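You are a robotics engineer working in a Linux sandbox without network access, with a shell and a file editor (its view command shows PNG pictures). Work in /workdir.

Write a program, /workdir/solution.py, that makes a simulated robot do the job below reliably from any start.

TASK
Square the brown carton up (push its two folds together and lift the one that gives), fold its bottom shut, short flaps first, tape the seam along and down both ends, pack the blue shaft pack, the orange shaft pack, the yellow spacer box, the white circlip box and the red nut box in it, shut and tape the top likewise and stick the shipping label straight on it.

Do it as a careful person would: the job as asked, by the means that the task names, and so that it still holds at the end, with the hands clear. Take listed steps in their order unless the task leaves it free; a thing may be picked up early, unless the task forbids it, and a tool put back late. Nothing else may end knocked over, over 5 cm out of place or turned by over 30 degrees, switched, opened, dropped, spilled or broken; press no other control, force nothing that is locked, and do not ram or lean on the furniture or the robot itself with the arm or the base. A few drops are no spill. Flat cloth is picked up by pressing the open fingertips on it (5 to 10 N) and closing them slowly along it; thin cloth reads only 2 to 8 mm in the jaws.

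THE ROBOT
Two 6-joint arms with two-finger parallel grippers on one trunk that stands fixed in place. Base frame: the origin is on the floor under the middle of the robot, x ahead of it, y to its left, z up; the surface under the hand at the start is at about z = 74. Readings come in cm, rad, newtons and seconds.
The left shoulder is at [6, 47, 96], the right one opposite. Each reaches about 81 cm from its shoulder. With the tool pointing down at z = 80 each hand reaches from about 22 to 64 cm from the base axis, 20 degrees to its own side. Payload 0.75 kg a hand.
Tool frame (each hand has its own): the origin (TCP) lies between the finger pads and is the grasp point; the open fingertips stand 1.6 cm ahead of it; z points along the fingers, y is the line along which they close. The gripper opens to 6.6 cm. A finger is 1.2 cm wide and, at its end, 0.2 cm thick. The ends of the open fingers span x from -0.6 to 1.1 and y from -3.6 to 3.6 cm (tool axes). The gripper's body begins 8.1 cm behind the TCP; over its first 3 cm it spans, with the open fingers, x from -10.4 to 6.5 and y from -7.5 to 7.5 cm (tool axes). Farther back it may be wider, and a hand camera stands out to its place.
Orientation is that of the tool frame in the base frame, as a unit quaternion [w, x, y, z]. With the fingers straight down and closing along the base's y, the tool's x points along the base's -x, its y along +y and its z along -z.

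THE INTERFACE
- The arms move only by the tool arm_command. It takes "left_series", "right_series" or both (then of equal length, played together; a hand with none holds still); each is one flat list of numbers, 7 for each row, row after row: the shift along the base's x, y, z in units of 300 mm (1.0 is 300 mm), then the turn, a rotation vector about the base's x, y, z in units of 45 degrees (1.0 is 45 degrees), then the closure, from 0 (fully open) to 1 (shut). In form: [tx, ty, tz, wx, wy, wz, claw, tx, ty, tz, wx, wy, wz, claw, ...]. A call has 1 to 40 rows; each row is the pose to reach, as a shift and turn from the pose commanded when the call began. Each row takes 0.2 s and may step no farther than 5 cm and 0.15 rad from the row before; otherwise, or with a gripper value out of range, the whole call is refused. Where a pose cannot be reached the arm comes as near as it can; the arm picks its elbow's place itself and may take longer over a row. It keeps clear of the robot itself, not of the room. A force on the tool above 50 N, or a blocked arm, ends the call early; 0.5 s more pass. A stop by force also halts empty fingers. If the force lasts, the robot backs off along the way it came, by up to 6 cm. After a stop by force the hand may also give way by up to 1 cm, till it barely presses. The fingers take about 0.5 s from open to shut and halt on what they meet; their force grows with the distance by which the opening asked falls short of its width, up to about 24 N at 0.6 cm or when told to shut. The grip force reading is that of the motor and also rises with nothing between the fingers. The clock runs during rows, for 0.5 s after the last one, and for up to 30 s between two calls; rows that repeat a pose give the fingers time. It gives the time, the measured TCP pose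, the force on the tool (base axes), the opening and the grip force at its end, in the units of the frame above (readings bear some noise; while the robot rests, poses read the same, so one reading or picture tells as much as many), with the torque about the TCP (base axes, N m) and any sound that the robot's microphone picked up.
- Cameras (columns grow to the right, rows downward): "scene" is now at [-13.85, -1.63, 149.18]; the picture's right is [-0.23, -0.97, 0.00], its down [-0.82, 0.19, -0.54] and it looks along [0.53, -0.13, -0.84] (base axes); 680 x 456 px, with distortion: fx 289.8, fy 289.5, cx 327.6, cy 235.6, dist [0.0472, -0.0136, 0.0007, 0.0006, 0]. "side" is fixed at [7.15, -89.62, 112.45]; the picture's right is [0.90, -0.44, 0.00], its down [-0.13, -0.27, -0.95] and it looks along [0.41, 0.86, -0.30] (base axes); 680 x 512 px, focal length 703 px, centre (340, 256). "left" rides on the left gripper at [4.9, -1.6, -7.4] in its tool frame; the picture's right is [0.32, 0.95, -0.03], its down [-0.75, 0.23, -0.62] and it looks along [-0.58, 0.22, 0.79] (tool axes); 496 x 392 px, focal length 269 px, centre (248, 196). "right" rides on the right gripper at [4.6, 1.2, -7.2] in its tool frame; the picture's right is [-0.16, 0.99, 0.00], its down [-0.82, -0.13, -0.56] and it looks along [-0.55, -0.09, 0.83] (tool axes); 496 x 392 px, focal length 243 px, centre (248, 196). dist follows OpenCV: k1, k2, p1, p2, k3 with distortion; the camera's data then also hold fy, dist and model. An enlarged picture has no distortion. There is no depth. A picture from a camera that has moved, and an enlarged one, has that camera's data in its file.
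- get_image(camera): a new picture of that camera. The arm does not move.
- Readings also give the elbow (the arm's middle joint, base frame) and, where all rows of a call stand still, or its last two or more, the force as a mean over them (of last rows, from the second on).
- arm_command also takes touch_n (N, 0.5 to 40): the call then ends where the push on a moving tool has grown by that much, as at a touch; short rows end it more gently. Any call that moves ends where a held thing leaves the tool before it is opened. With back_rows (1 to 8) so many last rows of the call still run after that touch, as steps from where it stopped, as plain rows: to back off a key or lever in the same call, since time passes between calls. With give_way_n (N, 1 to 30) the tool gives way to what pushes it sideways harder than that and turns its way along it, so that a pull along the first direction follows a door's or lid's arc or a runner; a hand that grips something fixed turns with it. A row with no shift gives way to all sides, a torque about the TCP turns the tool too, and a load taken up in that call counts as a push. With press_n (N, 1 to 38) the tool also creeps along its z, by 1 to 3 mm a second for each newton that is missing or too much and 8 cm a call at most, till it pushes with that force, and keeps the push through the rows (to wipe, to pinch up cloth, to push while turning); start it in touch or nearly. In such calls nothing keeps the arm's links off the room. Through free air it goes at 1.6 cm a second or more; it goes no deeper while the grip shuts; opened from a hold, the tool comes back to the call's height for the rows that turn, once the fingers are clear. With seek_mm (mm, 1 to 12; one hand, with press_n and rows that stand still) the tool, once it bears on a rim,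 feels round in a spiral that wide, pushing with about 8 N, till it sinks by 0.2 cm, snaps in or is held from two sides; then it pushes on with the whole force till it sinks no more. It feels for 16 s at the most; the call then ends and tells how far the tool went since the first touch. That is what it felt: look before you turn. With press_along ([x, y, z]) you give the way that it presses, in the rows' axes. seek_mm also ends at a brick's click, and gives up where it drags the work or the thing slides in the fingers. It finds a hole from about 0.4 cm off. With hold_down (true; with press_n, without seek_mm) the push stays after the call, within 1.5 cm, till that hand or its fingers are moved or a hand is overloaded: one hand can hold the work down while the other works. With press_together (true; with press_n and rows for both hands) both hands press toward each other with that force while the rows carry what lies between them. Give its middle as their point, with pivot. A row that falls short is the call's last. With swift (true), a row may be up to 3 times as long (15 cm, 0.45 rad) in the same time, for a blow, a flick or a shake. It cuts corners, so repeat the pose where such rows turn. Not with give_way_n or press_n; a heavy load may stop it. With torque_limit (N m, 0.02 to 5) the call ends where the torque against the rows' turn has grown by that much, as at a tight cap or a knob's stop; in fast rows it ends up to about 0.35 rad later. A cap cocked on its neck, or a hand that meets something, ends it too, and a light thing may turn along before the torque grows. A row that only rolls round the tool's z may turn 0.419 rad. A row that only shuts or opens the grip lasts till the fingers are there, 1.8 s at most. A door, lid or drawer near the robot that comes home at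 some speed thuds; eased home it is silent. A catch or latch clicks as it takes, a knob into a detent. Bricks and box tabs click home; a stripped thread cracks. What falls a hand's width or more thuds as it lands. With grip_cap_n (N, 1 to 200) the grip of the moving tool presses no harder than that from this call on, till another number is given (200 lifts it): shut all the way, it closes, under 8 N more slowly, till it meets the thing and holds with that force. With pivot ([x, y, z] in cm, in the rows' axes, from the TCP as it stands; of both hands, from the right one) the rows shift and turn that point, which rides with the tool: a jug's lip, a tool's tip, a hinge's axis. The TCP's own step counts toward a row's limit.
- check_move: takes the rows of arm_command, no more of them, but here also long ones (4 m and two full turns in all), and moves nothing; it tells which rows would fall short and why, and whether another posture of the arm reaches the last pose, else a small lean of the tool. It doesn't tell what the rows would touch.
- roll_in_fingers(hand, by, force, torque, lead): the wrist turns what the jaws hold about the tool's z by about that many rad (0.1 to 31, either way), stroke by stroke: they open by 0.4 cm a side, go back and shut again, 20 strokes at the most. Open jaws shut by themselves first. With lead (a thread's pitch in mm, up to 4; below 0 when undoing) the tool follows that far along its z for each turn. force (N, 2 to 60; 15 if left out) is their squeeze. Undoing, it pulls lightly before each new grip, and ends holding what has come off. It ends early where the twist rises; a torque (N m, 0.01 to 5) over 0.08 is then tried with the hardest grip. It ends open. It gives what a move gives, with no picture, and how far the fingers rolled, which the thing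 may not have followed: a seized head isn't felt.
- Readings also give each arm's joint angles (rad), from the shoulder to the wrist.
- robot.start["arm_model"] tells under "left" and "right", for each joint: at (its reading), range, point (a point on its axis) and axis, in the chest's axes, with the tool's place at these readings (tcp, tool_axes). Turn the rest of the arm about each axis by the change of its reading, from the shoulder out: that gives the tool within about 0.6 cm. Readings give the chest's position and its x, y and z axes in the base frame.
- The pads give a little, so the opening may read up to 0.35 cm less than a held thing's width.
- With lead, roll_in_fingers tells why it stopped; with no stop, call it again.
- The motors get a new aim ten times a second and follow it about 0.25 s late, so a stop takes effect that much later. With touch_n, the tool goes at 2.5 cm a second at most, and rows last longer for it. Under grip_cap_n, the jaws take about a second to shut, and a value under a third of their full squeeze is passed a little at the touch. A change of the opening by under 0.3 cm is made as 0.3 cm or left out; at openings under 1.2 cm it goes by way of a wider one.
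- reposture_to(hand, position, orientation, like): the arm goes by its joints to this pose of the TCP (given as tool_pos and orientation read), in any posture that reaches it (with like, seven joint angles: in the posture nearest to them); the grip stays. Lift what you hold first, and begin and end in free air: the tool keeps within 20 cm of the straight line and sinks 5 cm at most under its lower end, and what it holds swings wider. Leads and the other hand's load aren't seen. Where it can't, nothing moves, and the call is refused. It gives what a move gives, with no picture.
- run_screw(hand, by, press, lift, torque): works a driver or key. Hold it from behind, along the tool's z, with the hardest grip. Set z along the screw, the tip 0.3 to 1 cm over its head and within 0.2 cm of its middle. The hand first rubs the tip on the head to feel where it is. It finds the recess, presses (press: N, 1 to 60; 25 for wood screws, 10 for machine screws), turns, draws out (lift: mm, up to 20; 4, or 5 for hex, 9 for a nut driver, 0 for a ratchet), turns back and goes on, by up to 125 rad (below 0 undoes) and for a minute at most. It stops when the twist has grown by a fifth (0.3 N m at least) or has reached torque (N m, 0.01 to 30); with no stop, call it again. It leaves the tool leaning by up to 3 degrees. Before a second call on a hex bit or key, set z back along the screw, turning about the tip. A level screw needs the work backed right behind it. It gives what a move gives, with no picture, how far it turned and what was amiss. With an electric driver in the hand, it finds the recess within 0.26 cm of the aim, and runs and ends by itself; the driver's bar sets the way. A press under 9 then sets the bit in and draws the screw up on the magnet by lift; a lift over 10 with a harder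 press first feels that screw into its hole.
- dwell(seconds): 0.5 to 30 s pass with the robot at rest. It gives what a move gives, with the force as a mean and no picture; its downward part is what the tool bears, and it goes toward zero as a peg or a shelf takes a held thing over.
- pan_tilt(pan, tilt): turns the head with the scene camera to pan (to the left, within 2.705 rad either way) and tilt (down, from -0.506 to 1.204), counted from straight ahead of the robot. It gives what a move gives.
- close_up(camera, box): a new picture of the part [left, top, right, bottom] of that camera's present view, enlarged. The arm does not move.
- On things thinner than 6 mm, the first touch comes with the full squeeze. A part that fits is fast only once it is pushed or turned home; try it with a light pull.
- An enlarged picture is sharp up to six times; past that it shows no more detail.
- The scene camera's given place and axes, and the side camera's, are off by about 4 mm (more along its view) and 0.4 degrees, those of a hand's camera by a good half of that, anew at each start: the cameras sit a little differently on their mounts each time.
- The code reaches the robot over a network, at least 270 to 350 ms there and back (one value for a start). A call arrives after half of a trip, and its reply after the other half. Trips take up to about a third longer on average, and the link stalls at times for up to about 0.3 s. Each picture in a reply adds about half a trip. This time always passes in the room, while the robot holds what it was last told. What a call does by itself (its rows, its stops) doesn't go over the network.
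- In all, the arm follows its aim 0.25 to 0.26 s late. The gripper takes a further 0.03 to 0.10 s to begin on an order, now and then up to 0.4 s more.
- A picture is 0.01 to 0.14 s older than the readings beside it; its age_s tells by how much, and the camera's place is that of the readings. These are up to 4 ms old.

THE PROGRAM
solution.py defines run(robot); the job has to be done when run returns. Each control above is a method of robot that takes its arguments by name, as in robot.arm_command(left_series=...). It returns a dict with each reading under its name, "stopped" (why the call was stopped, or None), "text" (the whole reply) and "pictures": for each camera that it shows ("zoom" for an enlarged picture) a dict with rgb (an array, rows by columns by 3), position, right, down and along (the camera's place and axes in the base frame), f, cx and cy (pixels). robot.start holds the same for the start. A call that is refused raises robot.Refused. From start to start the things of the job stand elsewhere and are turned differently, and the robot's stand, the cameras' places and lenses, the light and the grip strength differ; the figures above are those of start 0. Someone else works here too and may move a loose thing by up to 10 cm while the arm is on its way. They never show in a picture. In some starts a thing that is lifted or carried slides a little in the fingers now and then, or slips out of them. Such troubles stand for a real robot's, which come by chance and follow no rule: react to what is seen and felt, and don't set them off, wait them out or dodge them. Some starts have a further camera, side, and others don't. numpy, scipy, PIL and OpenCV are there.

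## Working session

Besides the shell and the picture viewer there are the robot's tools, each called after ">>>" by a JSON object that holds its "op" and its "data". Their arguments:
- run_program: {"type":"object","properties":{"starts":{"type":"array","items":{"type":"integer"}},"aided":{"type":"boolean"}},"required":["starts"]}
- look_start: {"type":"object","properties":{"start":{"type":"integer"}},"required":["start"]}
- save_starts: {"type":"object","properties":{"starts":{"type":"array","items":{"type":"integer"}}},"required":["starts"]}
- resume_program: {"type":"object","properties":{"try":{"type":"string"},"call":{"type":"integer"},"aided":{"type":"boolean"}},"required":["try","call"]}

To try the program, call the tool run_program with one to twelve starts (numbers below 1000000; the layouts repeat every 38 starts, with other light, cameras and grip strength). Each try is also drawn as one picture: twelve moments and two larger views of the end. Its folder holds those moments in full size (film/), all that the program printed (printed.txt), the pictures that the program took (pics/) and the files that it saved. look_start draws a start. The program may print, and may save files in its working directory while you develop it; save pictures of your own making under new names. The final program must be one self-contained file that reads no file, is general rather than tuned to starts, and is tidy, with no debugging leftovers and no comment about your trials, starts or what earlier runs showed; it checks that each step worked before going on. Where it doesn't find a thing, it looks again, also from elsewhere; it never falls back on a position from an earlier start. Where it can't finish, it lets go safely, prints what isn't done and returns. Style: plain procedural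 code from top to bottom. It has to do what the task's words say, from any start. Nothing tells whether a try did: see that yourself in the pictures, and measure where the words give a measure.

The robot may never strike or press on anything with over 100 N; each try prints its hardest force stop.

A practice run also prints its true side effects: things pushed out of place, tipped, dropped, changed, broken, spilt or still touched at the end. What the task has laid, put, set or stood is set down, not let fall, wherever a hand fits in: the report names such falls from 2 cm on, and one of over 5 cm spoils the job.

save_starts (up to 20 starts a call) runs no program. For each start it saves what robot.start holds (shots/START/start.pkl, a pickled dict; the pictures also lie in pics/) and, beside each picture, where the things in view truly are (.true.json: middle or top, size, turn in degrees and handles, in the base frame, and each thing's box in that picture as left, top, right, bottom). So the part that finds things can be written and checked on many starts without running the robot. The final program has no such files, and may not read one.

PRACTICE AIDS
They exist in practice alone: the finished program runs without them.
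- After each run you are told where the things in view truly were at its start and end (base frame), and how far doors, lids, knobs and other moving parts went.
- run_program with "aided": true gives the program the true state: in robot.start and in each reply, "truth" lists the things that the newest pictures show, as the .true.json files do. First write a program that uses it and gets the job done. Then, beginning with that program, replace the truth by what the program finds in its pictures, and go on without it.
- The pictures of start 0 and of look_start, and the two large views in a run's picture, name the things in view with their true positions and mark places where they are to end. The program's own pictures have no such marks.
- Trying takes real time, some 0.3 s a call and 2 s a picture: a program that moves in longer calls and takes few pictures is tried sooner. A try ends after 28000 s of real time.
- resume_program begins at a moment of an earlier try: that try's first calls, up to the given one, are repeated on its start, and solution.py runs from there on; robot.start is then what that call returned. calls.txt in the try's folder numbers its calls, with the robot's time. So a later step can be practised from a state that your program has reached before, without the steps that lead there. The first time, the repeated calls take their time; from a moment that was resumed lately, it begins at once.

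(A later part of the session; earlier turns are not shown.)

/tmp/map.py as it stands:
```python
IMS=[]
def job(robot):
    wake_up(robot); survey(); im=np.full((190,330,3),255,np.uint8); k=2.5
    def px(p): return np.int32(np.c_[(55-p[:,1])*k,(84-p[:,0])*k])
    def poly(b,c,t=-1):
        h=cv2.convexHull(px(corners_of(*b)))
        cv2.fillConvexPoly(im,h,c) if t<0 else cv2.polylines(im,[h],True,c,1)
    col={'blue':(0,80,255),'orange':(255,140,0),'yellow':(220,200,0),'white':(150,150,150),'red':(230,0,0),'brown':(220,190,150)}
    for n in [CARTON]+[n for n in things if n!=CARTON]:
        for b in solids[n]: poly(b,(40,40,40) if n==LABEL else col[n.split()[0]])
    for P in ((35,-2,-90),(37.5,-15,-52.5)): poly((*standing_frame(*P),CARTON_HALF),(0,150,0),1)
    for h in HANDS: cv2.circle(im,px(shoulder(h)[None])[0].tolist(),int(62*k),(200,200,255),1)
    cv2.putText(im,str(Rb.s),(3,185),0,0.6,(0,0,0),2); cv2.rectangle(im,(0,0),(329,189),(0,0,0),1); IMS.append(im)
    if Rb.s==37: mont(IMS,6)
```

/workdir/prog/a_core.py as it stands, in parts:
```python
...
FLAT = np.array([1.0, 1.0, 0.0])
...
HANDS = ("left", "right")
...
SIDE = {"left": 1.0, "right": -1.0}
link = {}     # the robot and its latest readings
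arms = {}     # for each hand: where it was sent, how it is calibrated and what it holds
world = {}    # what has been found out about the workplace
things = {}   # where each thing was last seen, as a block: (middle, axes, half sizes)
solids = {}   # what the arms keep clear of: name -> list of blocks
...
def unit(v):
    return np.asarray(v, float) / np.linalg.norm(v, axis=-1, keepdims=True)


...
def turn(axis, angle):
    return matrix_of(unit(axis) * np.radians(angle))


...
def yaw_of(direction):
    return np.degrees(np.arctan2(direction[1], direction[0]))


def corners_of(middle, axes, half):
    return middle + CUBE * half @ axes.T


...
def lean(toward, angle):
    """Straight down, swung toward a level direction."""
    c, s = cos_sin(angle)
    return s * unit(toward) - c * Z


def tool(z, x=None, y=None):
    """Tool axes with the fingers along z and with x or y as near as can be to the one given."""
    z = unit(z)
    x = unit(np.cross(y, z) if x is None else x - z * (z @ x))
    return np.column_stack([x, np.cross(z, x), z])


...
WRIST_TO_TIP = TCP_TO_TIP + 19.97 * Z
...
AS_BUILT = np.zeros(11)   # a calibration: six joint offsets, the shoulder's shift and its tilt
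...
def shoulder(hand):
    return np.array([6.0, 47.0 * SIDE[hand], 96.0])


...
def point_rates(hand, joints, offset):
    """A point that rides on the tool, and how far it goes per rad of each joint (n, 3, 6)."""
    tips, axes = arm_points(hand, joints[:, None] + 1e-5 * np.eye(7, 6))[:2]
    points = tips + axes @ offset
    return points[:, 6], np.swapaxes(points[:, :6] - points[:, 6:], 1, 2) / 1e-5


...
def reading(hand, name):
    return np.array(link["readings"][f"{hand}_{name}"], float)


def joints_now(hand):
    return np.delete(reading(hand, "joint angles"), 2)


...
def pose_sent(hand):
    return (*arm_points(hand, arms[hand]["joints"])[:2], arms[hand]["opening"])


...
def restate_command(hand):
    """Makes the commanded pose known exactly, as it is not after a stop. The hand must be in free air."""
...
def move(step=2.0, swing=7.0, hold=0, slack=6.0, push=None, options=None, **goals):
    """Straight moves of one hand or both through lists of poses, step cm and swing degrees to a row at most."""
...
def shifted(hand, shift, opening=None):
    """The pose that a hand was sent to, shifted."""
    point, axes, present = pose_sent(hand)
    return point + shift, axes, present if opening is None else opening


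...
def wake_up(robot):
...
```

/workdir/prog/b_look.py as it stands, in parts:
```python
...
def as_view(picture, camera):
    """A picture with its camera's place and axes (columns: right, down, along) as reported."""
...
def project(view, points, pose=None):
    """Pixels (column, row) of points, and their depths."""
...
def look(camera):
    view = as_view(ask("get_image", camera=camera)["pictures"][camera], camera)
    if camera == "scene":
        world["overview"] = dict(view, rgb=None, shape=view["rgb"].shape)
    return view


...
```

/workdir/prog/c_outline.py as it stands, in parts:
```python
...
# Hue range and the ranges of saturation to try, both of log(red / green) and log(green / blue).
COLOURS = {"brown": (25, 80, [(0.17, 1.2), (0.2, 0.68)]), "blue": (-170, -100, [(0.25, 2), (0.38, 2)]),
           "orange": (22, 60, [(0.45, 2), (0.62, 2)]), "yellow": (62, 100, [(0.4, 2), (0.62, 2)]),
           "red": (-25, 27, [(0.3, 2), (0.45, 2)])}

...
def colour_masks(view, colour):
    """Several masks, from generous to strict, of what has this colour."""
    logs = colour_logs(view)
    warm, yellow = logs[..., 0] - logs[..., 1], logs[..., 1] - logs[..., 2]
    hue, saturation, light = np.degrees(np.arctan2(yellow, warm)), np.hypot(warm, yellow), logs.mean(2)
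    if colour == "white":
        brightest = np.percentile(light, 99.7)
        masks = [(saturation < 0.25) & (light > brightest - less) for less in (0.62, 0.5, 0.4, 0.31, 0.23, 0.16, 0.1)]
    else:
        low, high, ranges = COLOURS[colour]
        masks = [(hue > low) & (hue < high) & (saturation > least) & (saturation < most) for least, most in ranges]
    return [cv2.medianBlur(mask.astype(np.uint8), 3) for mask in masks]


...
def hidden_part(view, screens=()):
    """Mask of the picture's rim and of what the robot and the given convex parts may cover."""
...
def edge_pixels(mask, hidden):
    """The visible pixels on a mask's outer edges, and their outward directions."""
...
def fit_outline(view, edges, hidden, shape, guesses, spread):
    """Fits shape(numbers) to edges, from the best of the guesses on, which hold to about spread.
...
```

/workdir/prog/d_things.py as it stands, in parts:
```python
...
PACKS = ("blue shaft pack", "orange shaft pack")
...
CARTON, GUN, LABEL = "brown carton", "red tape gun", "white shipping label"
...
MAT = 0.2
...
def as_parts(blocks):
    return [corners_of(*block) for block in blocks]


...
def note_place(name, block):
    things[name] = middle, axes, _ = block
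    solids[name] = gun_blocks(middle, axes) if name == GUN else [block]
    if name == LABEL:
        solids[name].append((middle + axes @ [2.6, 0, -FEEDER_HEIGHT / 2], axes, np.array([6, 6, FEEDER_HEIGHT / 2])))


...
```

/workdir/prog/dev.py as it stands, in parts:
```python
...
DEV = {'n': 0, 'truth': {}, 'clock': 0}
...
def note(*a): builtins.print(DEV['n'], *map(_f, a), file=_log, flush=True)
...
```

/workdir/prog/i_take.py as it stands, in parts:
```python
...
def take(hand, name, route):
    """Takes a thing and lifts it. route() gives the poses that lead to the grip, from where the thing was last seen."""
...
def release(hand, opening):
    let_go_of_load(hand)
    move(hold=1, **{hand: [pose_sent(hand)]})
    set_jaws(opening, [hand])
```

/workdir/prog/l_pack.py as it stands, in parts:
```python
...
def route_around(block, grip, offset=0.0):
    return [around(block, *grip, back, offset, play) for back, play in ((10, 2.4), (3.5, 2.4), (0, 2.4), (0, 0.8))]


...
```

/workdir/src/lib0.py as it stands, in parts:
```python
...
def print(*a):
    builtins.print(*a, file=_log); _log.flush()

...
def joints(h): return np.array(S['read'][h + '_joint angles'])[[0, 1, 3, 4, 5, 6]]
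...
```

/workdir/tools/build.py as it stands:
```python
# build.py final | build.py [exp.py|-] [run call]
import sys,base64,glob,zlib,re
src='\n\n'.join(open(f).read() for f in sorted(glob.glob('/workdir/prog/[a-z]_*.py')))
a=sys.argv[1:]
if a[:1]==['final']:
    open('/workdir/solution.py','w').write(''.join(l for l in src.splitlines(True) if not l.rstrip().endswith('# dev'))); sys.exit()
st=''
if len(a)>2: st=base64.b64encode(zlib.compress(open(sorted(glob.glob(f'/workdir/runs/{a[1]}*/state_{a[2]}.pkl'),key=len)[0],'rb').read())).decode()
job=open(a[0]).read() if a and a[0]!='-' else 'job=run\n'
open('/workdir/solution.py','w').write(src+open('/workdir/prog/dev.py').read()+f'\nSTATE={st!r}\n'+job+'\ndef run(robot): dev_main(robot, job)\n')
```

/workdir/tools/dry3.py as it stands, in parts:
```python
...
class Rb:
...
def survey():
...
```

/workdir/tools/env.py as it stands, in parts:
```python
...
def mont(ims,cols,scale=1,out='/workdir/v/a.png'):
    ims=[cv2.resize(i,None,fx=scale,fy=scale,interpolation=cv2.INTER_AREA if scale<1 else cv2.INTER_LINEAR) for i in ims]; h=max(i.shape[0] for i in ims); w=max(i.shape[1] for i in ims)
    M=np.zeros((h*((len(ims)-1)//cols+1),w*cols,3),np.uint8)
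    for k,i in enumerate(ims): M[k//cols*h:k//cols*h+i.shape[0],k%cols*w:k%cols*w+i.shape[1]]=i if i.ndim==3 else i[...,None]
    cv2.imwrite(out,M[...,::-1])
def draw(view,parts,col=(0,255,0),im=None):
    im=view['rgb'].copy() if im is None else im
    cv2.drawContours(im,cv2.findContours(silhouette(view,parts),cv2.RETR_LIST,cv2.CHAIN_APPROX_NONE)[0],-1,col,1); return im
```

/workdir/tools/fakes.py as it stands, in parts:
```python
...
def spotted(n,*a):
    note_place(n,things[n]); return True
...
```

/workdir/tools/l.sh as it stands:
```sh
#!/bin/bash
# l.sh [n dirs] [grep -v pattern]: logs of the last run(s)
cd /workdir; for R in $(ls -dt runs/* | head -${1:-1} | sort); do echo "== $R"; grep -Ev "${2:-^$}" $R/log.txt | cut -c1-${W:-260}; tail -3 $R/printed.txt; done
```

```bash
cd /workdir && W=230 tools/l.sh 1
```

```text
== runs/079_start2
273 carton fit [ 37.94 -16.02 -50.23  91.61  90.    90.2   85.17  81.34] 0.86 0.86
273  carton (31.70 -21.10 86.50) -50.00 90  {rightwall:91.7}
273 roomiest left 1.55 (-180 -17)
273 roomiest right 6.85 (-180 -17)
276 carton fit [ 37.9  -16.01 -50.16  91.69  90.    90.43  92.35  82.76] 0.86 0.78
276  carton (31.70 -21.10 86.50) -50.00 90  {leftwall:91.7 rightwall:91.7}
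279 squeeze l p [29.37 -5.08 89.06] dp [0.43 0.12 0.1 ] dR [ 0.1 -0.1  0.4] F [-10.4  22.5   4.2] w 6.59
279 squeeze r p [ 46.75 -26.94  88.74] dp [-0.18 -0.1  -0.21] dR [-0.3 -0.2  0.2] F [ 24.4 -13.3  -4.3] w 6.54
281 carried l p [34.86 13.94 89.78] dp [-0.14 -0.13  0.03] dR [-0.1  0.2 -0.2] F [-7.3 14.5  2.6] w 6.59
281 carried r p [ 34.89 -14.08  89.55] dp [-0.11 -0.01 -0.21] dR [-0.   0.1  0.1] F [  7.3 -10.8  -6.5] w 6.5
282  carton (26.20 0.40 86.90) -92.00 90  {leftwall:91.7 rightwall:91.7}
285 CKPT at P t 653.70 cpu 1.74
286 carton fit [ 34.89  -0.01 -92.1   91.83  90.    92.45  94.88  93.31] 0.77 0.77
286  carton (26.50 0.30 86.30) -92.00 89  {leftwall:91.7 rightwall:91.7}
286 roomiest left 0.24 (0 17)
286 roomiest right 3.77 (0 17)
291 carton fit [ 34.9    0.   -92.1   91.93  90.    92.02  94.16  93.1 ] 0.91 0.91
291  carton (26.50 0.30 86.30) -92.00 89  {leftwall:91.7 rightwall:91.7}
294 squeeze l p [35.7  14.07 84.89] dp [ 0.3   0.02 -0.06] dR [0.2 0.5 0.8] F [-3.7 21.7  4.9] w 6.59
294 squeeze r p [ 34.35 -13.98  84.95] dp [-0.02  0.11 -0.01] dR [-0.1 -0.1  0.2] F [ -7.3 -21.6   8.1] w 6.52
297 carried l p [34.86 13.96 82.56] dp [-0.14 -0.12 -0.09] dR [ 0.4  0.3 -0.2] F [3.5 9.7 1.5] w 6.59
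297 carried r p [ 34.74 -14.02  82.37] dp [-0.26  0.05 -0.28] dR [-0.6  0.3  0.1] F [ 3.1 -9.7  3.5] w 6.5
298  carton (43.50 0.50 80.30) -88.00 91  {backwall:88.3 leftwall:91.7 rightwall:91.7}
304 carton fit [ 35.86   0.1  -88.17  88.32  -0.     0.35   1.66   0.42] 0.87 0.87
304  carton (43.80 0.50 78.60) -88.00 90  {}
304 CKPT flipped t 715.60 cpu 3.68
305 carton fit [ 35.88   0.09 -88.17  88.34  -0.     0.58   1.89   0.43] 0.92 0.92
305  carton (43.80 0.50 78.60) -88.00 90  {}
308 carton fit [ 35.87   0.13 -88.21  88.48  -0.     0.31   1.75   0.58] 0.96 0.70
308  carton (43.80 0.50 78.60) -88.00 90  {backwall:88.3 leftwall:91.7 rightwall:91.7}
313 carton fit [ 36.03   0.02 -91.36  88.21 -15.   -14.96  -7.69 -14.83] 0.94 0.94
313  carton (44.00 0.00 78.60) -91.00 90  {}
313 CKPT splayed t 755.80 cpu 5.01
314 carton fit [ 36.04   0.02 -91.35  88.15 -15.   -14.87  -7.74 -14.94] 0.94 0.94
314  carton (44.00 0.00 78.60) -91.00 90  {}
315 spotted blue shaft pack scene 1.00 0.60 [64.57  8.38 74.55] -94.70 err [-0.07 -0.06 -0.07] -0.70
315 draw blue shaft pack left (-1 20 4 (0 0 27))
317 spotted blue shaft pack left 0.94 0.94 [64.6   8.33 74.55] -94.70 err [-0.05 -0.11 -0.07] -0.70
319 end grip l p [65.72 18.66 74.63] dp [0.09 0.07 0.06] dR [ 0.1  0.1 -0.2] F [-15.6   8.2   2.3] w 3.61
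321 drawn l p [57.27 22.04 75.6 ] dp [0.54 0.27 0.46] dR [-0.6 -1.1  1.7] F [20.  -8.8 -7.5] w 3.06
325 spotted blue shaft pack left 1.00 1.00 [61.66 12.43 74.55] -67.70 err [-0.09 -0.22 -0.07] -0.70
325 draw blue shaft pack left (-1 10 8 (180 12 -18))
328 spotted blue shaft pack left 1.00 0.78 [61.83 12.47 74.55] -67.80 err [ 0.08 -0.17 -0.07] -0.80
330 end grip l p [57.99 22.37 74.16] dp [-0.06  0.18 -0.25] dR [0.3 0.  0. ] F [-2.1  0.7  4.3] w 3.46
332 drawn l p [50.24 27.06 75.27] dp [ 0.08 -0.14 -0.05] dR [-0.1 -0.4  0.3] F [13.7 -9.4 -7.4] w 2.98
336 spotted blue shaft pack left 1.00 0.79 [56.2  18.13 74.55] -57.00 err [ 0.06 -0.12 -0.27] -0.00
336 plan blue shaft pack (left (0 8 0) (0 2.30 -4.50) 8)
339 spotted blue shaft pack left 1.00 0.86 [56.11 18.09 74.55] -57.10 err [-0.04 -0.16 -0.27] -0.10
342 grip blue shaft pack l p [56.32 17.64 73.91] dp [ 0.12 -0.3   0.13] dR [-0.5 -0.5 -0.3] F [-2.4  2.   2.6] w 2.94
343 ! (stopped in row 7 (left hand): the arm was blocked; the commanded pose is now the measured one)
343 CRASH Trouble stopped in row 7 (left hand): the arm was blocked; the commanded pose is now the measured one (job:1884 pack:1773 take:1409 move:441 follow:352)
343 CKPT end t 824.80 cpu 6.65
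```

View /workdir/runs/079_start2/film.png

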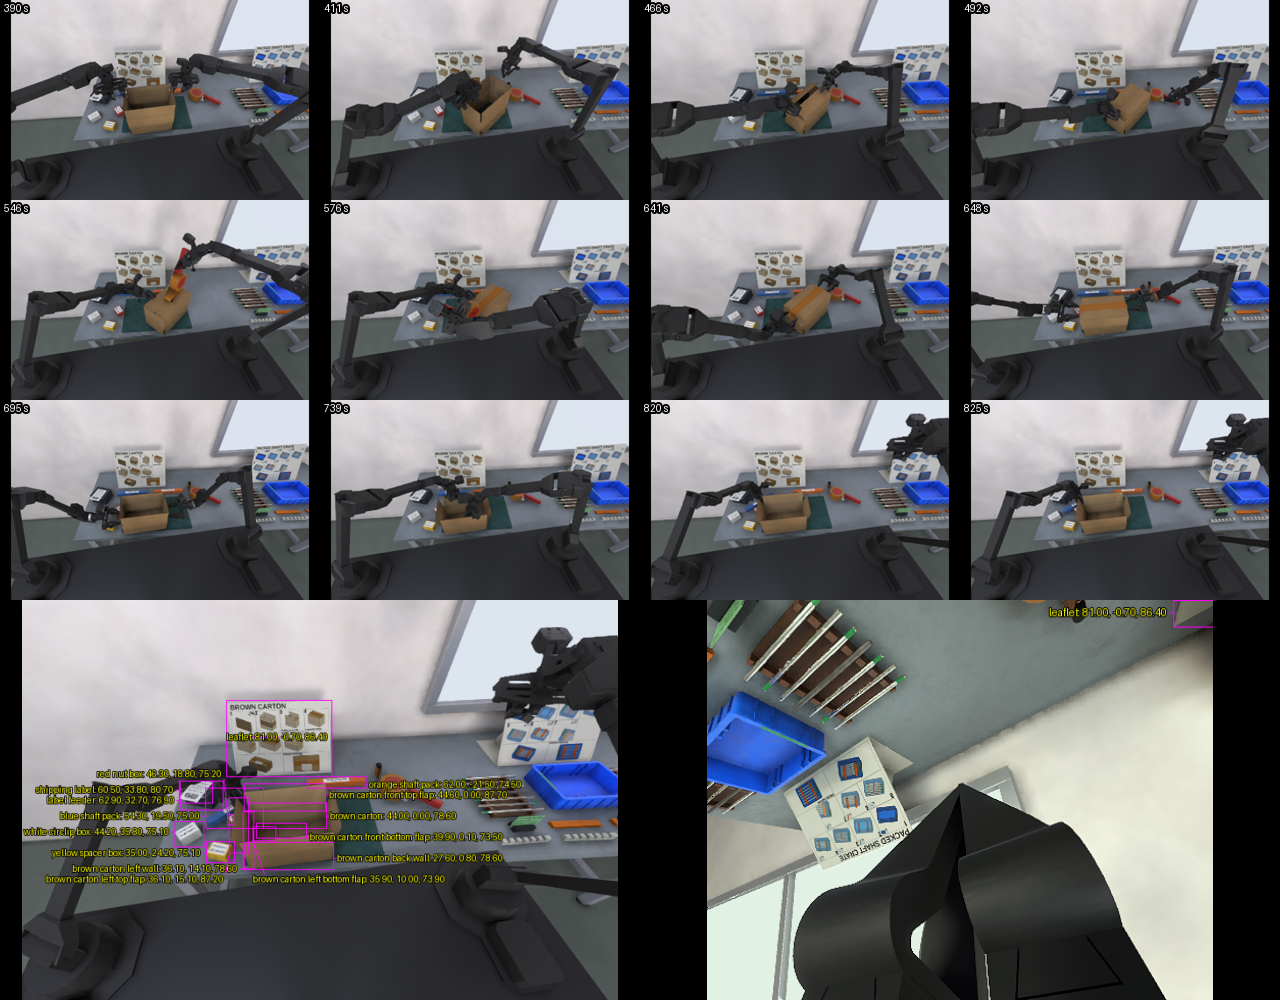

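```bash
cd /workdir && python3 - <<'EOF'
import json,numpy as np
np.set_printoptions(precision=3,suppress=True,linewidth=200)
for l in open('runs/079_start2/joints.txt'):
    n,h,row,j,F,stop,ex,holds=json.loads(l)
    if n>=318 and h=='left': print(n,np.array(row[6:12]),'aim-meas',np.array(row[:6])-j,np.array(F),stop)
EOF
tail -5 runs/079_start2/calls.txt | cut -c1-400
```

```text
318 [ 0.529  1.087  0.866 -0.35   0.793 -0.975] aim-meas [-0.002 -0.009 -0.011 -0.003 -0.007  0.005] [-16.5   9.3   2.8] False
319 [ 0.529  1.087  0.866 -0.35   0.793 -0.975] aim-meas [-0.002 -0.009 -0.009 -0.    -0.002  0.005] [-15.6   8.2   2.3] False
320 [ 0.542  1.087  0.835 -0.389  0.847 -0.962] aim-meas [ 0.003 -0.019 -0.014 -0.007 -0.005  0.004] [-8.3  5.  -0.4] False
321 [ 0.546  0.93   1.095 -0.267  1.04  -0.677] aim-meas [ 0.012 -0.049  0.002  0.008  0.014 -0.022] [20.  -8.8 -7.5] False
322 [ 0.534  0.927  1.141 -0.24   0.966 -0.689] aim-meas [ 0.006 -0.028  0.011  0.006 -0.017 -0.018] [11.4 -5.1  3.2] False
323 [ 0.535  0.92   1.144 -0.239  0.97  -0.689] aim-meas [ 0.004 -0.035  0.001 -0.    -0.002  0.004] [ 3.1 -0.9 -2.2] False
324 [ 0.55   0.797  1.18  -0.232  1.058 -0.691] aim-meas [ 0.004 -0.045  0.001 -0.     0.006  0.001] [13.3 -7.2 -4.2] False
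326 [ 0.565  0.548  1.241 -0.456  1.024  2.269] aim-meas [ 0.003 -0.044  0.002 -0.005 -0.005  0.004] [13.8 -8.2  1.4] False
327 [ 0.669  0.927  0.829 -0.454  1.445  2.714] aim-meas [ 0.001 -0.002 -0.02  -0.     0.006  0.004] [-13.9  11.5   0.1] False
329 [ 0.599  1.064  0.887 -0.476  1.238  2.726] aim-meas [-0.003 -0.008 -0.008 -0.002 -0.004 -0.   ] [-0.5 -0.3  3.2] False
330 [ 0.599  1.064  0.887 -0.476  1.238  2.726] aim-meas [-0.003 -0.008 -0.008 -0.003 -0.002  0.001] [-2.1  0.7  4.3] False
331 [ 0.608  1.085  0.819 -0.489  1.319  2.707] aim-meas [ 0.003 -0.018 -0.013 -0.008 -0.002  0.006] [-13.7  10.2  -0.2] False
332 [ 0.539  0.829  1.306 -0.32   1.203  2.787] aim-meas [-0.005 -0.054  0.005  0.003 -0.002 -0.005] [13.7 -9.4 -7.4] False
333 [ 0.531  0.828  1.352 -0.309  1.121  2.79 ] aim-meas [-0.004 -0.039  0.007 -0.001 -0.014  0.003] [ 8.5 -6.5  0.3] False
334 [ 0.532  0.823  1.35  -0.308  1.128  2.789] aim-meas [-0.001 -0.042 -0.005 -0.     0.011  0.001] [ 8.3 -5.4 -4.6] False
335 [ 0.556  0.744  1.291 -0.292  1.266  2.777] aim-meas [ 0.005 -0.049 -0.008 -0.003 -0.001  0.003] [-2.7  0.8 -5.5] False
337 [ 0.51   0.773  1.083 -0.023  1.209 -0.172] aim-meas [-0.002 -0.005 -0.016  0.005 -0.006 -0.01 ] [-13.8   7.1   0. ] False
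338 [ 0.509  0.795  1.045 -0.003  1.2   -0.518] aim-meas [-0.003 -0.005 -0.017  0.005 -0.004 -0.011] [-14.1   7.6   0.4] False
340 [ 0.518  0.914  1.041 -0.     1.084 -0.52 ] aim-meas [ 0.003 -0.01  -0.011  0.002 -0.012  0.001] [-14.3   8.    2.8] False
341 [ 0.521  0.992  1.011  0.001  1.036 -0.52 ] aim-meas [ 0.001 -0.004 -0.015 -0.001  0.004  0.002] [-4.3  2.5  3.6] False
342 [ 0.521  0.992  1.011  0.001  1.036 -0.52 ] aim-meas [ 0.001 -0.004 -0.015  0.001  0.004  0.002] [-2.4  2.   2.6] False
343 [ 0.522  0.908  0.998 -0.003  1.132 -0.512] aim-meas [ 0.002 -0.146 -0.018 -0.002  0.003  0.01 ] [-1.   1.3 -3. ] True
339 815.4 s get_image
340 817.3 s arm_command
341 820.0 s arm_command
342 822.3 s arm_command
343 824.8 s arm_command
```

```bash
cd /workdir && cat > exp/f12.py <<'EOF'
def probe(hand, name):
    out = unit((pose_sent(hand)[0]-shoulder(hand))*FLAT)
    out = turn(Z, 25*SIDE[hand]) @ out if False else out
    for slant in (0, 35):
        F = tool(lean(out, slant), x=-out)
        for r in range(48, 60, 2):
            def at(z): return (shoulder(hand)*FLAT + r*out + z*Z + F@WRIST_TO_TIP, F, 0)
            zz = 96 + min(np.sqrt(59.0**2 - r*r), 19)
            try:
                if r == 48: 
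                    move(step=1, **{hand:[(at(zz)[0]-8*out, F, 0)]})
                move(step=1, **{hand:[at(zz-2.5)]})
                q0 = joints_now(hand)[1]
                move(step=0.5, hold=2, **{hand:[at(zz)]})
                a = arms[hand]; aim = postures_for_aim(hand)
                note('probe', hand, slant, r, 'rose %.3f' % (q0 - joints_now(hand)[1]), 'short %.3f' % (joints_now(hand)[1]-a['joints'][1]), 'err %.3f' % DEV['err'], reading(hand,'wrist_force'))
            except Trouble as e:
                note('probe', hand, slant, r, str(e)); break
def postures_for_aim(h): pass
_dm = dev_moved
def dev_moved(hand,row,stop,o):
    DEV['err'] = joints_now(hand)[1]-row[1]; _dm(hand,row,stop,o)
def job(robot):
    name = PACKS[0]
    release('left', 6)
    move(left=[shifted('left', 8*Z)])
    restate_command('left')
    note_place(name, things[name]); spotted(name, look('left'), 0.35)
    take('left', name, lambda: route_around(things[name], (0, 32, 0)))
    move(step=1, left=[shifted('left', 12*Z + 8*unit((shoulder('left')-pose_sent('left')[0])*FLAT))])
    p, F, _ = pose_sent('left'); s = shoulder('left'); R = turn(Z, 32)
    move(left=[(s + R@(p-s), R@F, 0)])
    probe('left', name)
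EOF
python3 tools/build.py exp/f12.py 079_start2 343
```

```text
(no output)
```

>>> {"op": "resume_program", "data": {"try": "079_start2", "call": 343, "aided": true}}

```text
start 2: the program ran to its end; ended at 882 s after 27 calls; force stops 1, the hardest at 50 N; side effects: ct shafts blue is still touched; picture: runs/080_start2/film.png
truly, at the start (base frame, cm): brown carton middle [39.2, -3.6, 73.5], turned -78.0 degrees; blue shaft pack middle [64.4, 8.8, 74.5], turned -94.0 degrees; brown carton inside top [34.9, -4.5, 81.7], turned -78.0 degrees; orange shaft pack middle [62.0, -21.5, 74.5], turned -94.0 degrees; yellow spacer box middle [35.0, 24.2, 75.1], turned -111.0 degrees; white circlip box middle [44.2, 35.8, 75.1], turned 123.0 degrees; red nut box middle [46.3, 18.8, 75.2], turned 29.0 degrees; shipping label middle [60.5, 33.8, 80.7], turned -114.0 degrees; brown carton front bottom flap middle [30.3, -5.5, 73.5], turned to 0.0 degrees (shut 90.0, open 0.0); brown carton left bottom flap middle [29.5, 0.0, 74.2], turned to 0.0 degrees (shut 90.0, open 0.0); brown carton left wall middle [38.1, 1.8, 74.2], turned to 2.0 degrees (shut 90.0, open 0.0); brown carton back bottom flap middle [33.6, -21.1, 74.5], turned to 0.0 degrees (shut 90.0, open 0.0); brown carton left top flap middle [46.6, 3.6, 74.2], turned to 0.0 degrees (shut 90.0, open 0.0); brown carton back wall middle [42.6, -19.2, 74.5], turned to 178.0 degrees (shut 90.0, open 0.0); brown carton front top flap middle [48.1, -1.7, 73.5], turned to 0.0 degrees (shut 90.0, open 0.0); label feeder middle [62.9, 32.7, 76.9], turned -114.0 degrees
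truly, at the end (base frame, cm): brown carton middle [44.0, 0.0, 78.6], turned -91.0 degrees; blue shaft pack middle [61.2, 49.0, 82.0], turned 2.0 degrees; brown carton inside top [35.8, 0.1, 74.1], turned -91.0 degrees; orange shaft pack middle [62.0, -21.5, 74.5], turned -94.0 degrees; yellow spacer box middle [35.0, 24.2, 75.1], turned -111.0 degrees; white circlip box middle [44.2, 35.8, 75.1], turned 123.0 degrees; red nut box middle [46.1, 18.5, 75.2], turned 25.0 degrees; shipping label middle [60.5, 33.8, 80.7], turned -114.0 degrees; label feeder middle [62.9, 32.7, 76.9], turned -114.0 degrees; brown carton left top flap middle [36.1, 15.1, 87.2], turned to -14.9 degrees (shut 90.0, open 0.0); brown carton left wall middle [36.1, 14.1, 78.6], turned to 91.7 degrees (shut 90.0, open 0.0)
truly, parts that move: brown carton front bottom flap turns from 90 (shut) to 0 (open) degrees: 0 at the start, 0 to 90.2 on the way, 90.1 at the end; brown carton left bottom flap turns from 90 (shut) to 0 (open) degrees: 0 at the start, 0 to 90 on the way, 89.8 at the end; brown carton left wall turns from 90 (shut) to 0 (open) degrees: 2 at the start, 2 to 91.7 on the way, 91.7 at the end; brown carton back bottom flap turns from 90 (shut) to 0 (open) degrees: 0 at the start, 0 to 90.3 on the way, 90.1 at the end; brown carton left top flap turns from 90 (shut) to 0 (open) degrees: 0 at the start, -14.9 to 0 on the way, -14.9 at the end; brown carton back wall turns from 90 (shut) to 0 (open) degrees: 178 at the start, 88.3 to 178 on the way, 88.3 at the end; brown carton front top flap turns from 90 (shut) to 0 (open) degrees: 0 at the start, -9.8 to 0.1 on the way, -9.8 at the end; brown carton back top flap turns from 90 (shut) to 0 (open) degrees: 0.3 at the start, -9.5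 to 0.6 on the way, -9.5 at the end
```

```bash
cd /workdir && W=200 tools/l.sh 1
```

```text
== runs/080_start2
348 spotted blue shaft pack left 1.00 0.86 [54.48 18.98 74.55] -57.90 err [ 0.04 -0.17 -0.27] -0.90
350 spotted blue shaft pack left 1.00 0.81 [54.55 18.74 74.55] -57.90 err [ 0.11 -0.41 -0.27] -0.90
353 grip blue shaft pack l p [55.15 18.   74.32] dp [ 0.29 -0.25  0.3 ] dR [-0.2 -0.6  0.2] F [-4.5  4.5  7.8] w 2.94
354 lifted l p [54.33 18.3  78.16] dp [-0.53  0.05 -0.86] dR [ 0.6  1.1 -0.4] F [  4.8  -1.6 -13.4] w 2.94
359 probe left 0 48 rose 0.016 short 0.008 err 0.063 [ -0.7  -0.2 -13.5]
361 probe left 0 50 rose 0.004 short 0.010 err 0.067 [ -0.1  -0.3 -14.2]
363 probe left 0 52 rose 0.003 short 0.012 err 0.071 [  0.    0.1 -13.5]
365 probe left 0 54 rose -0.002 short 0.007 err 0.061 [ -5.1  -0.2 -12.7]
367 probe left 0 56 rose -0.017 short 0.012 err 0.028 [-25.5   0.7 -12.3]
369 probe left 0 58 rose -0.006 short 0.024 err 0.090 [ 28.3  -0.9 -10. ]
370 ! (stopped in row 3 (left hand): the force on the tool passed its limit at 50 N (the readings are from after the stop); the commanded pose is now the measured one)
370 probe left 35 48 stopped in row 3 (left hand): the force on the tool passed its limit at 50 N (the readings are from after the stop); the commanded pose is now the measured one
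370 CKPT end t 882.30 cpu 0.81
```

```bash
cd /workdir && cat tools/env.py | head -30; cat > /tmp/a.py <<'EOF'
exec(open('/workdir/tools/env.py').read())
import glob
arms.update(left={'calibration':AS_BUILT},right={'calibration':AS_BUILT})
for f in sorted(glob.glob('/workdir/runs/06[2-6]*/joints.txt')):
    R={h:[] for h in HANDS}
    for l in open(f):
        n,h,row,j,F,stop,ex,*holds=json.loads(l)
        if row[13]<-0.99 and not stop and ex:
            lev=-point_rates(h,np.array([j]),-15*Z)[1][0,2,1]
            if lev>35: R[h].append((j[1]-row[1])*1000/(4.2+0.86*lev))
    print(f.split('/')[-2],[(len(v),np.round(np.median(v),2)) for v in R.values() if v])
EOF
python3 /tmp/a.py
```

```text
# exec this: program namespace for offline work
import os,sys,glob
os.makedirs('/tmp/dry',exist_ok=True); os.chdir('/tmp/dry')
for _p in sorted(glob.glob('/workdir/prog/[a-z]_*.py'))+['/workdir/prog/dev.py']: exec(compile(open(_p).read(),_p,'exec'))
os.chdir('/workdir'); STATE=''
def note(*a): print(*map(_f,a))
def dev_view(*a,**k): pass
def load(f,state=True):
    d=pickle.load(open(f,'rb'))
    if 'view' in d: d['view']['rgb']=cv2.imdecode(d['view']['rgb'],1)
    if state:
        for k in ('arms','world','solids','things','DEV','link'): globals()[k].clear(); globals()[k].update(d.get(k,{}))
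    return d
def mont(ims,cols,scale=1,out='/workdir/v/a.png'):
    ims=[cv2.resize(i,None,fx=scale,fy=scale,interpolation=cv2.INTER_AREA if scale<1 else cv2.INTER_LINEAR) for i in ims]; h=max(i.shape[0] for i in ims); w=max(i.shape[1] for i in ims)
    M=np.zeros((h*((len(ims)-1)//cols+1),w*cols,3),np.uint8)
    for k,i in enumerate(ims): M[k//cols*h:k//cols*h+i.shape[0],k%cols*w:k%cols*w+i.shape[1]]=i if i.ndim==3 else i[...,None]
    cv2.imwrite(out,M[...,::-1])
def draw(view,parts,col=(0,255,0),im=None):
    im=view['rgb'].copy() if im is None else im
    cv2.drawContours(im,cv2.findContours(silhouette(view,parts),cv2.RETR_LIST,cv2.CHAIN_APPROX_NONE)[0],-1,col,1); return im
062_start20 [(9, np.float64(1.02)), (4, np.float64(0.91))]
062_start21 [(10, np.float64(0.92)), (5, np.float64(1.04))]
062_start27 [(6, np.float64(0.96)), (7, np.float64(0.98))]
063_start21 []
064_start21 [(1, np.float64(0.87)), (4, np.float64(0.98))]
065_start15 [(7, np.float64(1.07)), (32, np.float64(1.02))]
065_start2 [(9, np.float64(0.98)), (49, np.float64(0.95))]
065_start20 [(10, np.float64(1.02)), (49, np.float64(1.05))]
065_start23 [(11, np.float64(1.05)), (9, np.float64(0.86))]
066_start15 [(10, np.float64(1.07)), (21, np.float64(1.11))]
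```

```bash
cd /workdir && sed -i 's/(35,-2,-90)/(35,0,-90)/; s/int(62\*k)/int(58*k)/' /tmp/map.py && cp /tmp/map.py tools/map.py && python3 tools/dry3.py /tmp/map.py all >/dev/null
```

```text
(no output)
```

View /workdir/v/a.png

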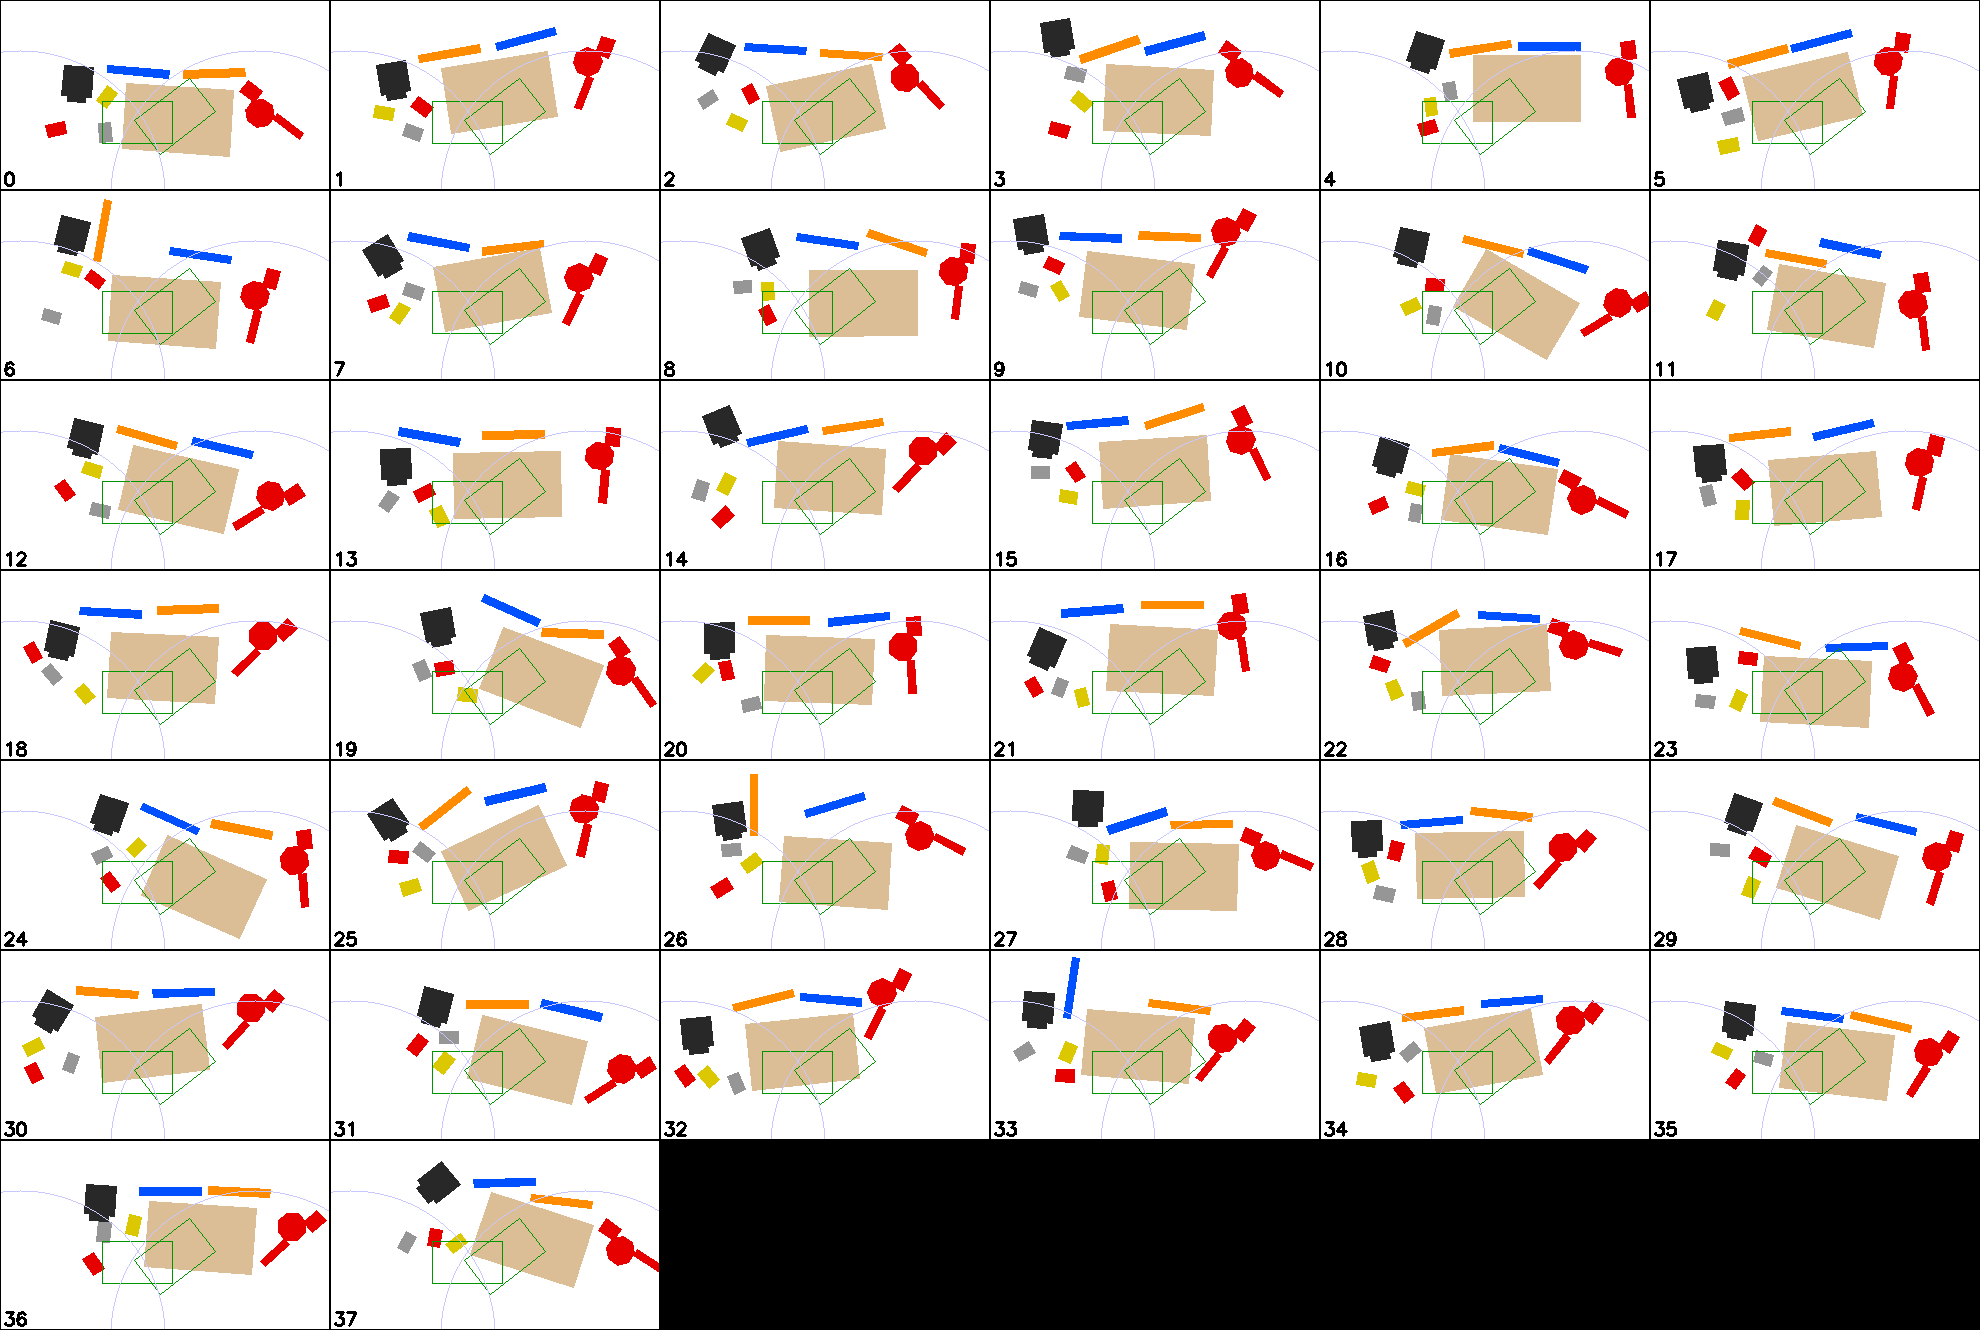

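```bash
cd /workdir && python3 - <<'EOF'
import re
p='prog/c_outline.py'; s=open(p).read()
s=s.replace('''"blue": (-170, -100, [(0.25, 2), (0.38, 2)]),''','''"blue": (190, 260, [(0.25, 2), (0.38, 2)]),''')
s=s.replace('''"red": (-25, 27, [(0.3, 2), (0.45, 2)])}''','''"red": (-25, 27, [(0.3, 2), (0.45, 2)]), "green": (130, 202, [(0.16, 2), (0.24, 2)])}''')
s=s.replace("np.degrees(np.arctan2(yellow, warm)), np.hypot","(np.degrees(np.arctan2(yellow, warm)) + 60) % 360 - 60, np.hypot")
open(p,'w').write(s)
EOF
cat > /tmp/m.py <<'EOF'
IMS=[]; OUT={}
def job(robot):
    wake_up(robot); survey()
    link['readings']={k:v for k,v in robot.start.items() if k.startswith(HANDS)}
    view=as_view(robot.start['pictures']['scene'],'scene')
    view=dict(view,rgb=cv2.resize(view['rgb'],None,fx=2,fy=2,interpolation=cv2.INTER_CUBIC),focal=view['focal']*2,centre=view['centre']*2+0.5)
    middle,axes,_=things[CARTON]
    def shape(n): return [corners_of(np.array([n[0],n[1],world['table']+MAT]),turn(Z,n[2]),[24,15,0])]
    hidden=hidden_part(view,as_parts([b for n in things for b in solids[n]]))
    guesses=[[middle[0]+dx,middle[1]+dy,yaw_of(axes[:,0])+d] for dx in (-3,0,3) for dy in (-6,-3,0,3,6) for d in range(-15,16,5)]
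    n,a,s=max((fit_outline(view,edge_pixels(m,hidden),hidden,shape,guesses,np.array([3,3,10])) for m in colour_masks(view,'green')),key=lambda f:f[1]*f[2])
    R=turn(Z,n[2]); print(n,round(a,2),round(s,2),((middle-[*n[:2],0])@R)[:2],round(yaw_of(axes[:,0])-n[2]),end=' '); OUT[Rb.s]=list(n)
    im=draw(view,shape(n)); im=draw(view,[corners_of(np.array([n[0],n[1],world['table']])+R@[0,20,0],R,[54,40,0])],(255,0,0),im)
    c=project(view,np.array([40,10,74]))[0].astype(int); IMS.append(im[max(c[1]-160,0):c[1]+160,max(c[0]-330,0):c[0]+330])
    if Rb.s==37: mont(IMS,6,0.5); json.dump(OUT,open('tools/mats.json','w'))
EOF
python3 tools/dry3.py /tmp/m.py all | cut -c1-75
```

```text
[ 36.25 -16.08 -94.3 ] 0.67 0.21 [ 0.11 -0.11] 0 0 ok 8 5 0.5
[ 46.19 -12.76 -80.92] 0.96 0.68 [0.18 0.85] 0 1 ok 8 5 0.5
[ 42.11  -8.48 -94.65] 0.95 0.49 [ 3.03 -1.  ] 17 2 ok 8 5 0.5
[ 46.54 -10.03 -86.34] 0.88 0.3 [ 2.19 -2.81] -7 3 ok 7 5 0.5
[ 44.4  -26.06 -88.83] 0.96 0.56 [1.83 4.16] -1 4 ok 8 5 0.5
[ 45.9   -6.23 -76.22] 0.93 0.63 [-0.24 -0.47] 0 5 ok 6 5 0.5
[ 40.58 -10.2  -97.27] 0.9 0.52 [ 1.14 -5.14] 3 6 ok 7 5 0.5
[ 39.99  -7.87 -91.25] 0.95 0.6 [2.02 4.04] 11 7 ok 7 5 0.5
[ 43.03 -25.8  -93.7 ] 0.8 0.45 [ 0.88 -4.28] 4 8 ok 8 5 0.5
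[ 46.75  -3.46 -90.34] 0.84 0.44 [ 0.4  -3.02] -7 9 ok 7 5 0.5
[  39.38  -23.27 -101.92] 0.83 0.48 [ 0.52 -1.2 ] -18 10 ok 7 5 0.5
[ 37.52 -15.48 -99.62] 0.98 0.41 [0.1 0. ] 0 11 ok 8 5 0.5
[  38.85  -17.07 -103.34] 0.97 0.52 [-0.85  1.09] 0 12 ok 7 5 0.5
[ 40.72 -16.21 -86.22] 0.97 0.69 [-0.13  1.33] -3 13 ok 7 5 0.5
[ 43.44  -8.19 -86.62] 0.94 0.57 [4.86 1.02] -7 14 ok 7 5 0.5
[ 50.19 -10.81 -85.29] 0.95 0.45 [-0.07 -2.94] -1 15 ok 6 5 0.5
[ 36.5  -13.83 -94.49] 0.95 0.18 [2.76 1.81] -4 16 ok 8 5 0.5
[ 43.92 -13.19 -87.85] 0.96 0.34 [ 1.76 -3.39] 3 17 ok 8 5 0.5
[ 46.85  -8.47 -84.7 ] 0.92 0.46 [ 1.53 -2.12] -8 18 ok 7 5 0.5
[ 42.51 -26.79 -97.68] 0.93 0.43 [ 3.03 -0.98] -13 19 ok 7 5 0.5
[ 43.85  -9.02 -88.11] 0.86 0.62 [-0.31  0.19] -4 20 ok 8 5 0.5
[ 47.61  -9.52 -81.43] 0.89 0.4 [ 4.26 -0.37] -12 21 ok 7 5 0.5
[ 42.25 -13.19 -86.89] 0.96 0.57 [2.   5.57] 0 22 ok 8 5 0.5
[ 33.8  -10.04 -91.42] 0.96 0.14 [1.41 1.52] -2 23 ok 7 5 0.5
[  37.28  -23.81 -102.42] 0.98 0.51 [ 3.52 -3.46] -12 24 ok 8 5 0.5
[ 44.6  -10.72 -83.97] 0.86 0.45 [ 3.73 -0.21] 19 25 ok 8 5 0.5
[ 43.29 -12.76 -90.72] 0.9 0.43 [ 2.63 -4.31] -3 26 ok 7 5 0.5
[ 38.17 -18.89 -96.05] 0.96 0.32 [ 3.66 -0.33] 5 27 ok 7 5 0.5
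[ 41.27  -5.02 -88.86] 0.98 0.7 [0.09 0.76] 0 28 ok 8 5 0.5
[ 40.06 -20.06 -94.48] 0.93 0.59 [ 0.17 -0.99] -13 29 ok 8 5 0.5
[ 47.72  -3.89 -91.  ] 0.94 0.43 [ 2.06 -0.91] 8 30 ok 7 5 0.5
[  38.35  -23.84 -104.43] 0.97 0.49 [-0.38  1.57] 0 31 ok 7 5 0.5
[ 42.92  -1.11 -83.56] 0.93 0.61 [0.78 0.23] 0 32 ok 7 5 0.5
[ 45.49  -3.46 -94.49] 0.95 0.58 [ 0.82 -0.03] -1 33 ok 7 5 0.5
[ 43.92  -9.85 -79.68] 0.74 0.57 [ 0.43 -0.62] 0 34 ok 7 5 0.5
[ 38.7  -19.49 -96.53] 0.98 0.52 [0.26 0.76] 0 35 ok 8 5 0.5
[ 44.1  -25.76 -93.76] 0.96 0.64 [-0.63  0.8 ] 0 36 ok 8 5 0.5
[  40.61  -24.81 -104.31] 0.74 0.43 [0.15 3.46] -4 37 ok 8 5 0.6
```

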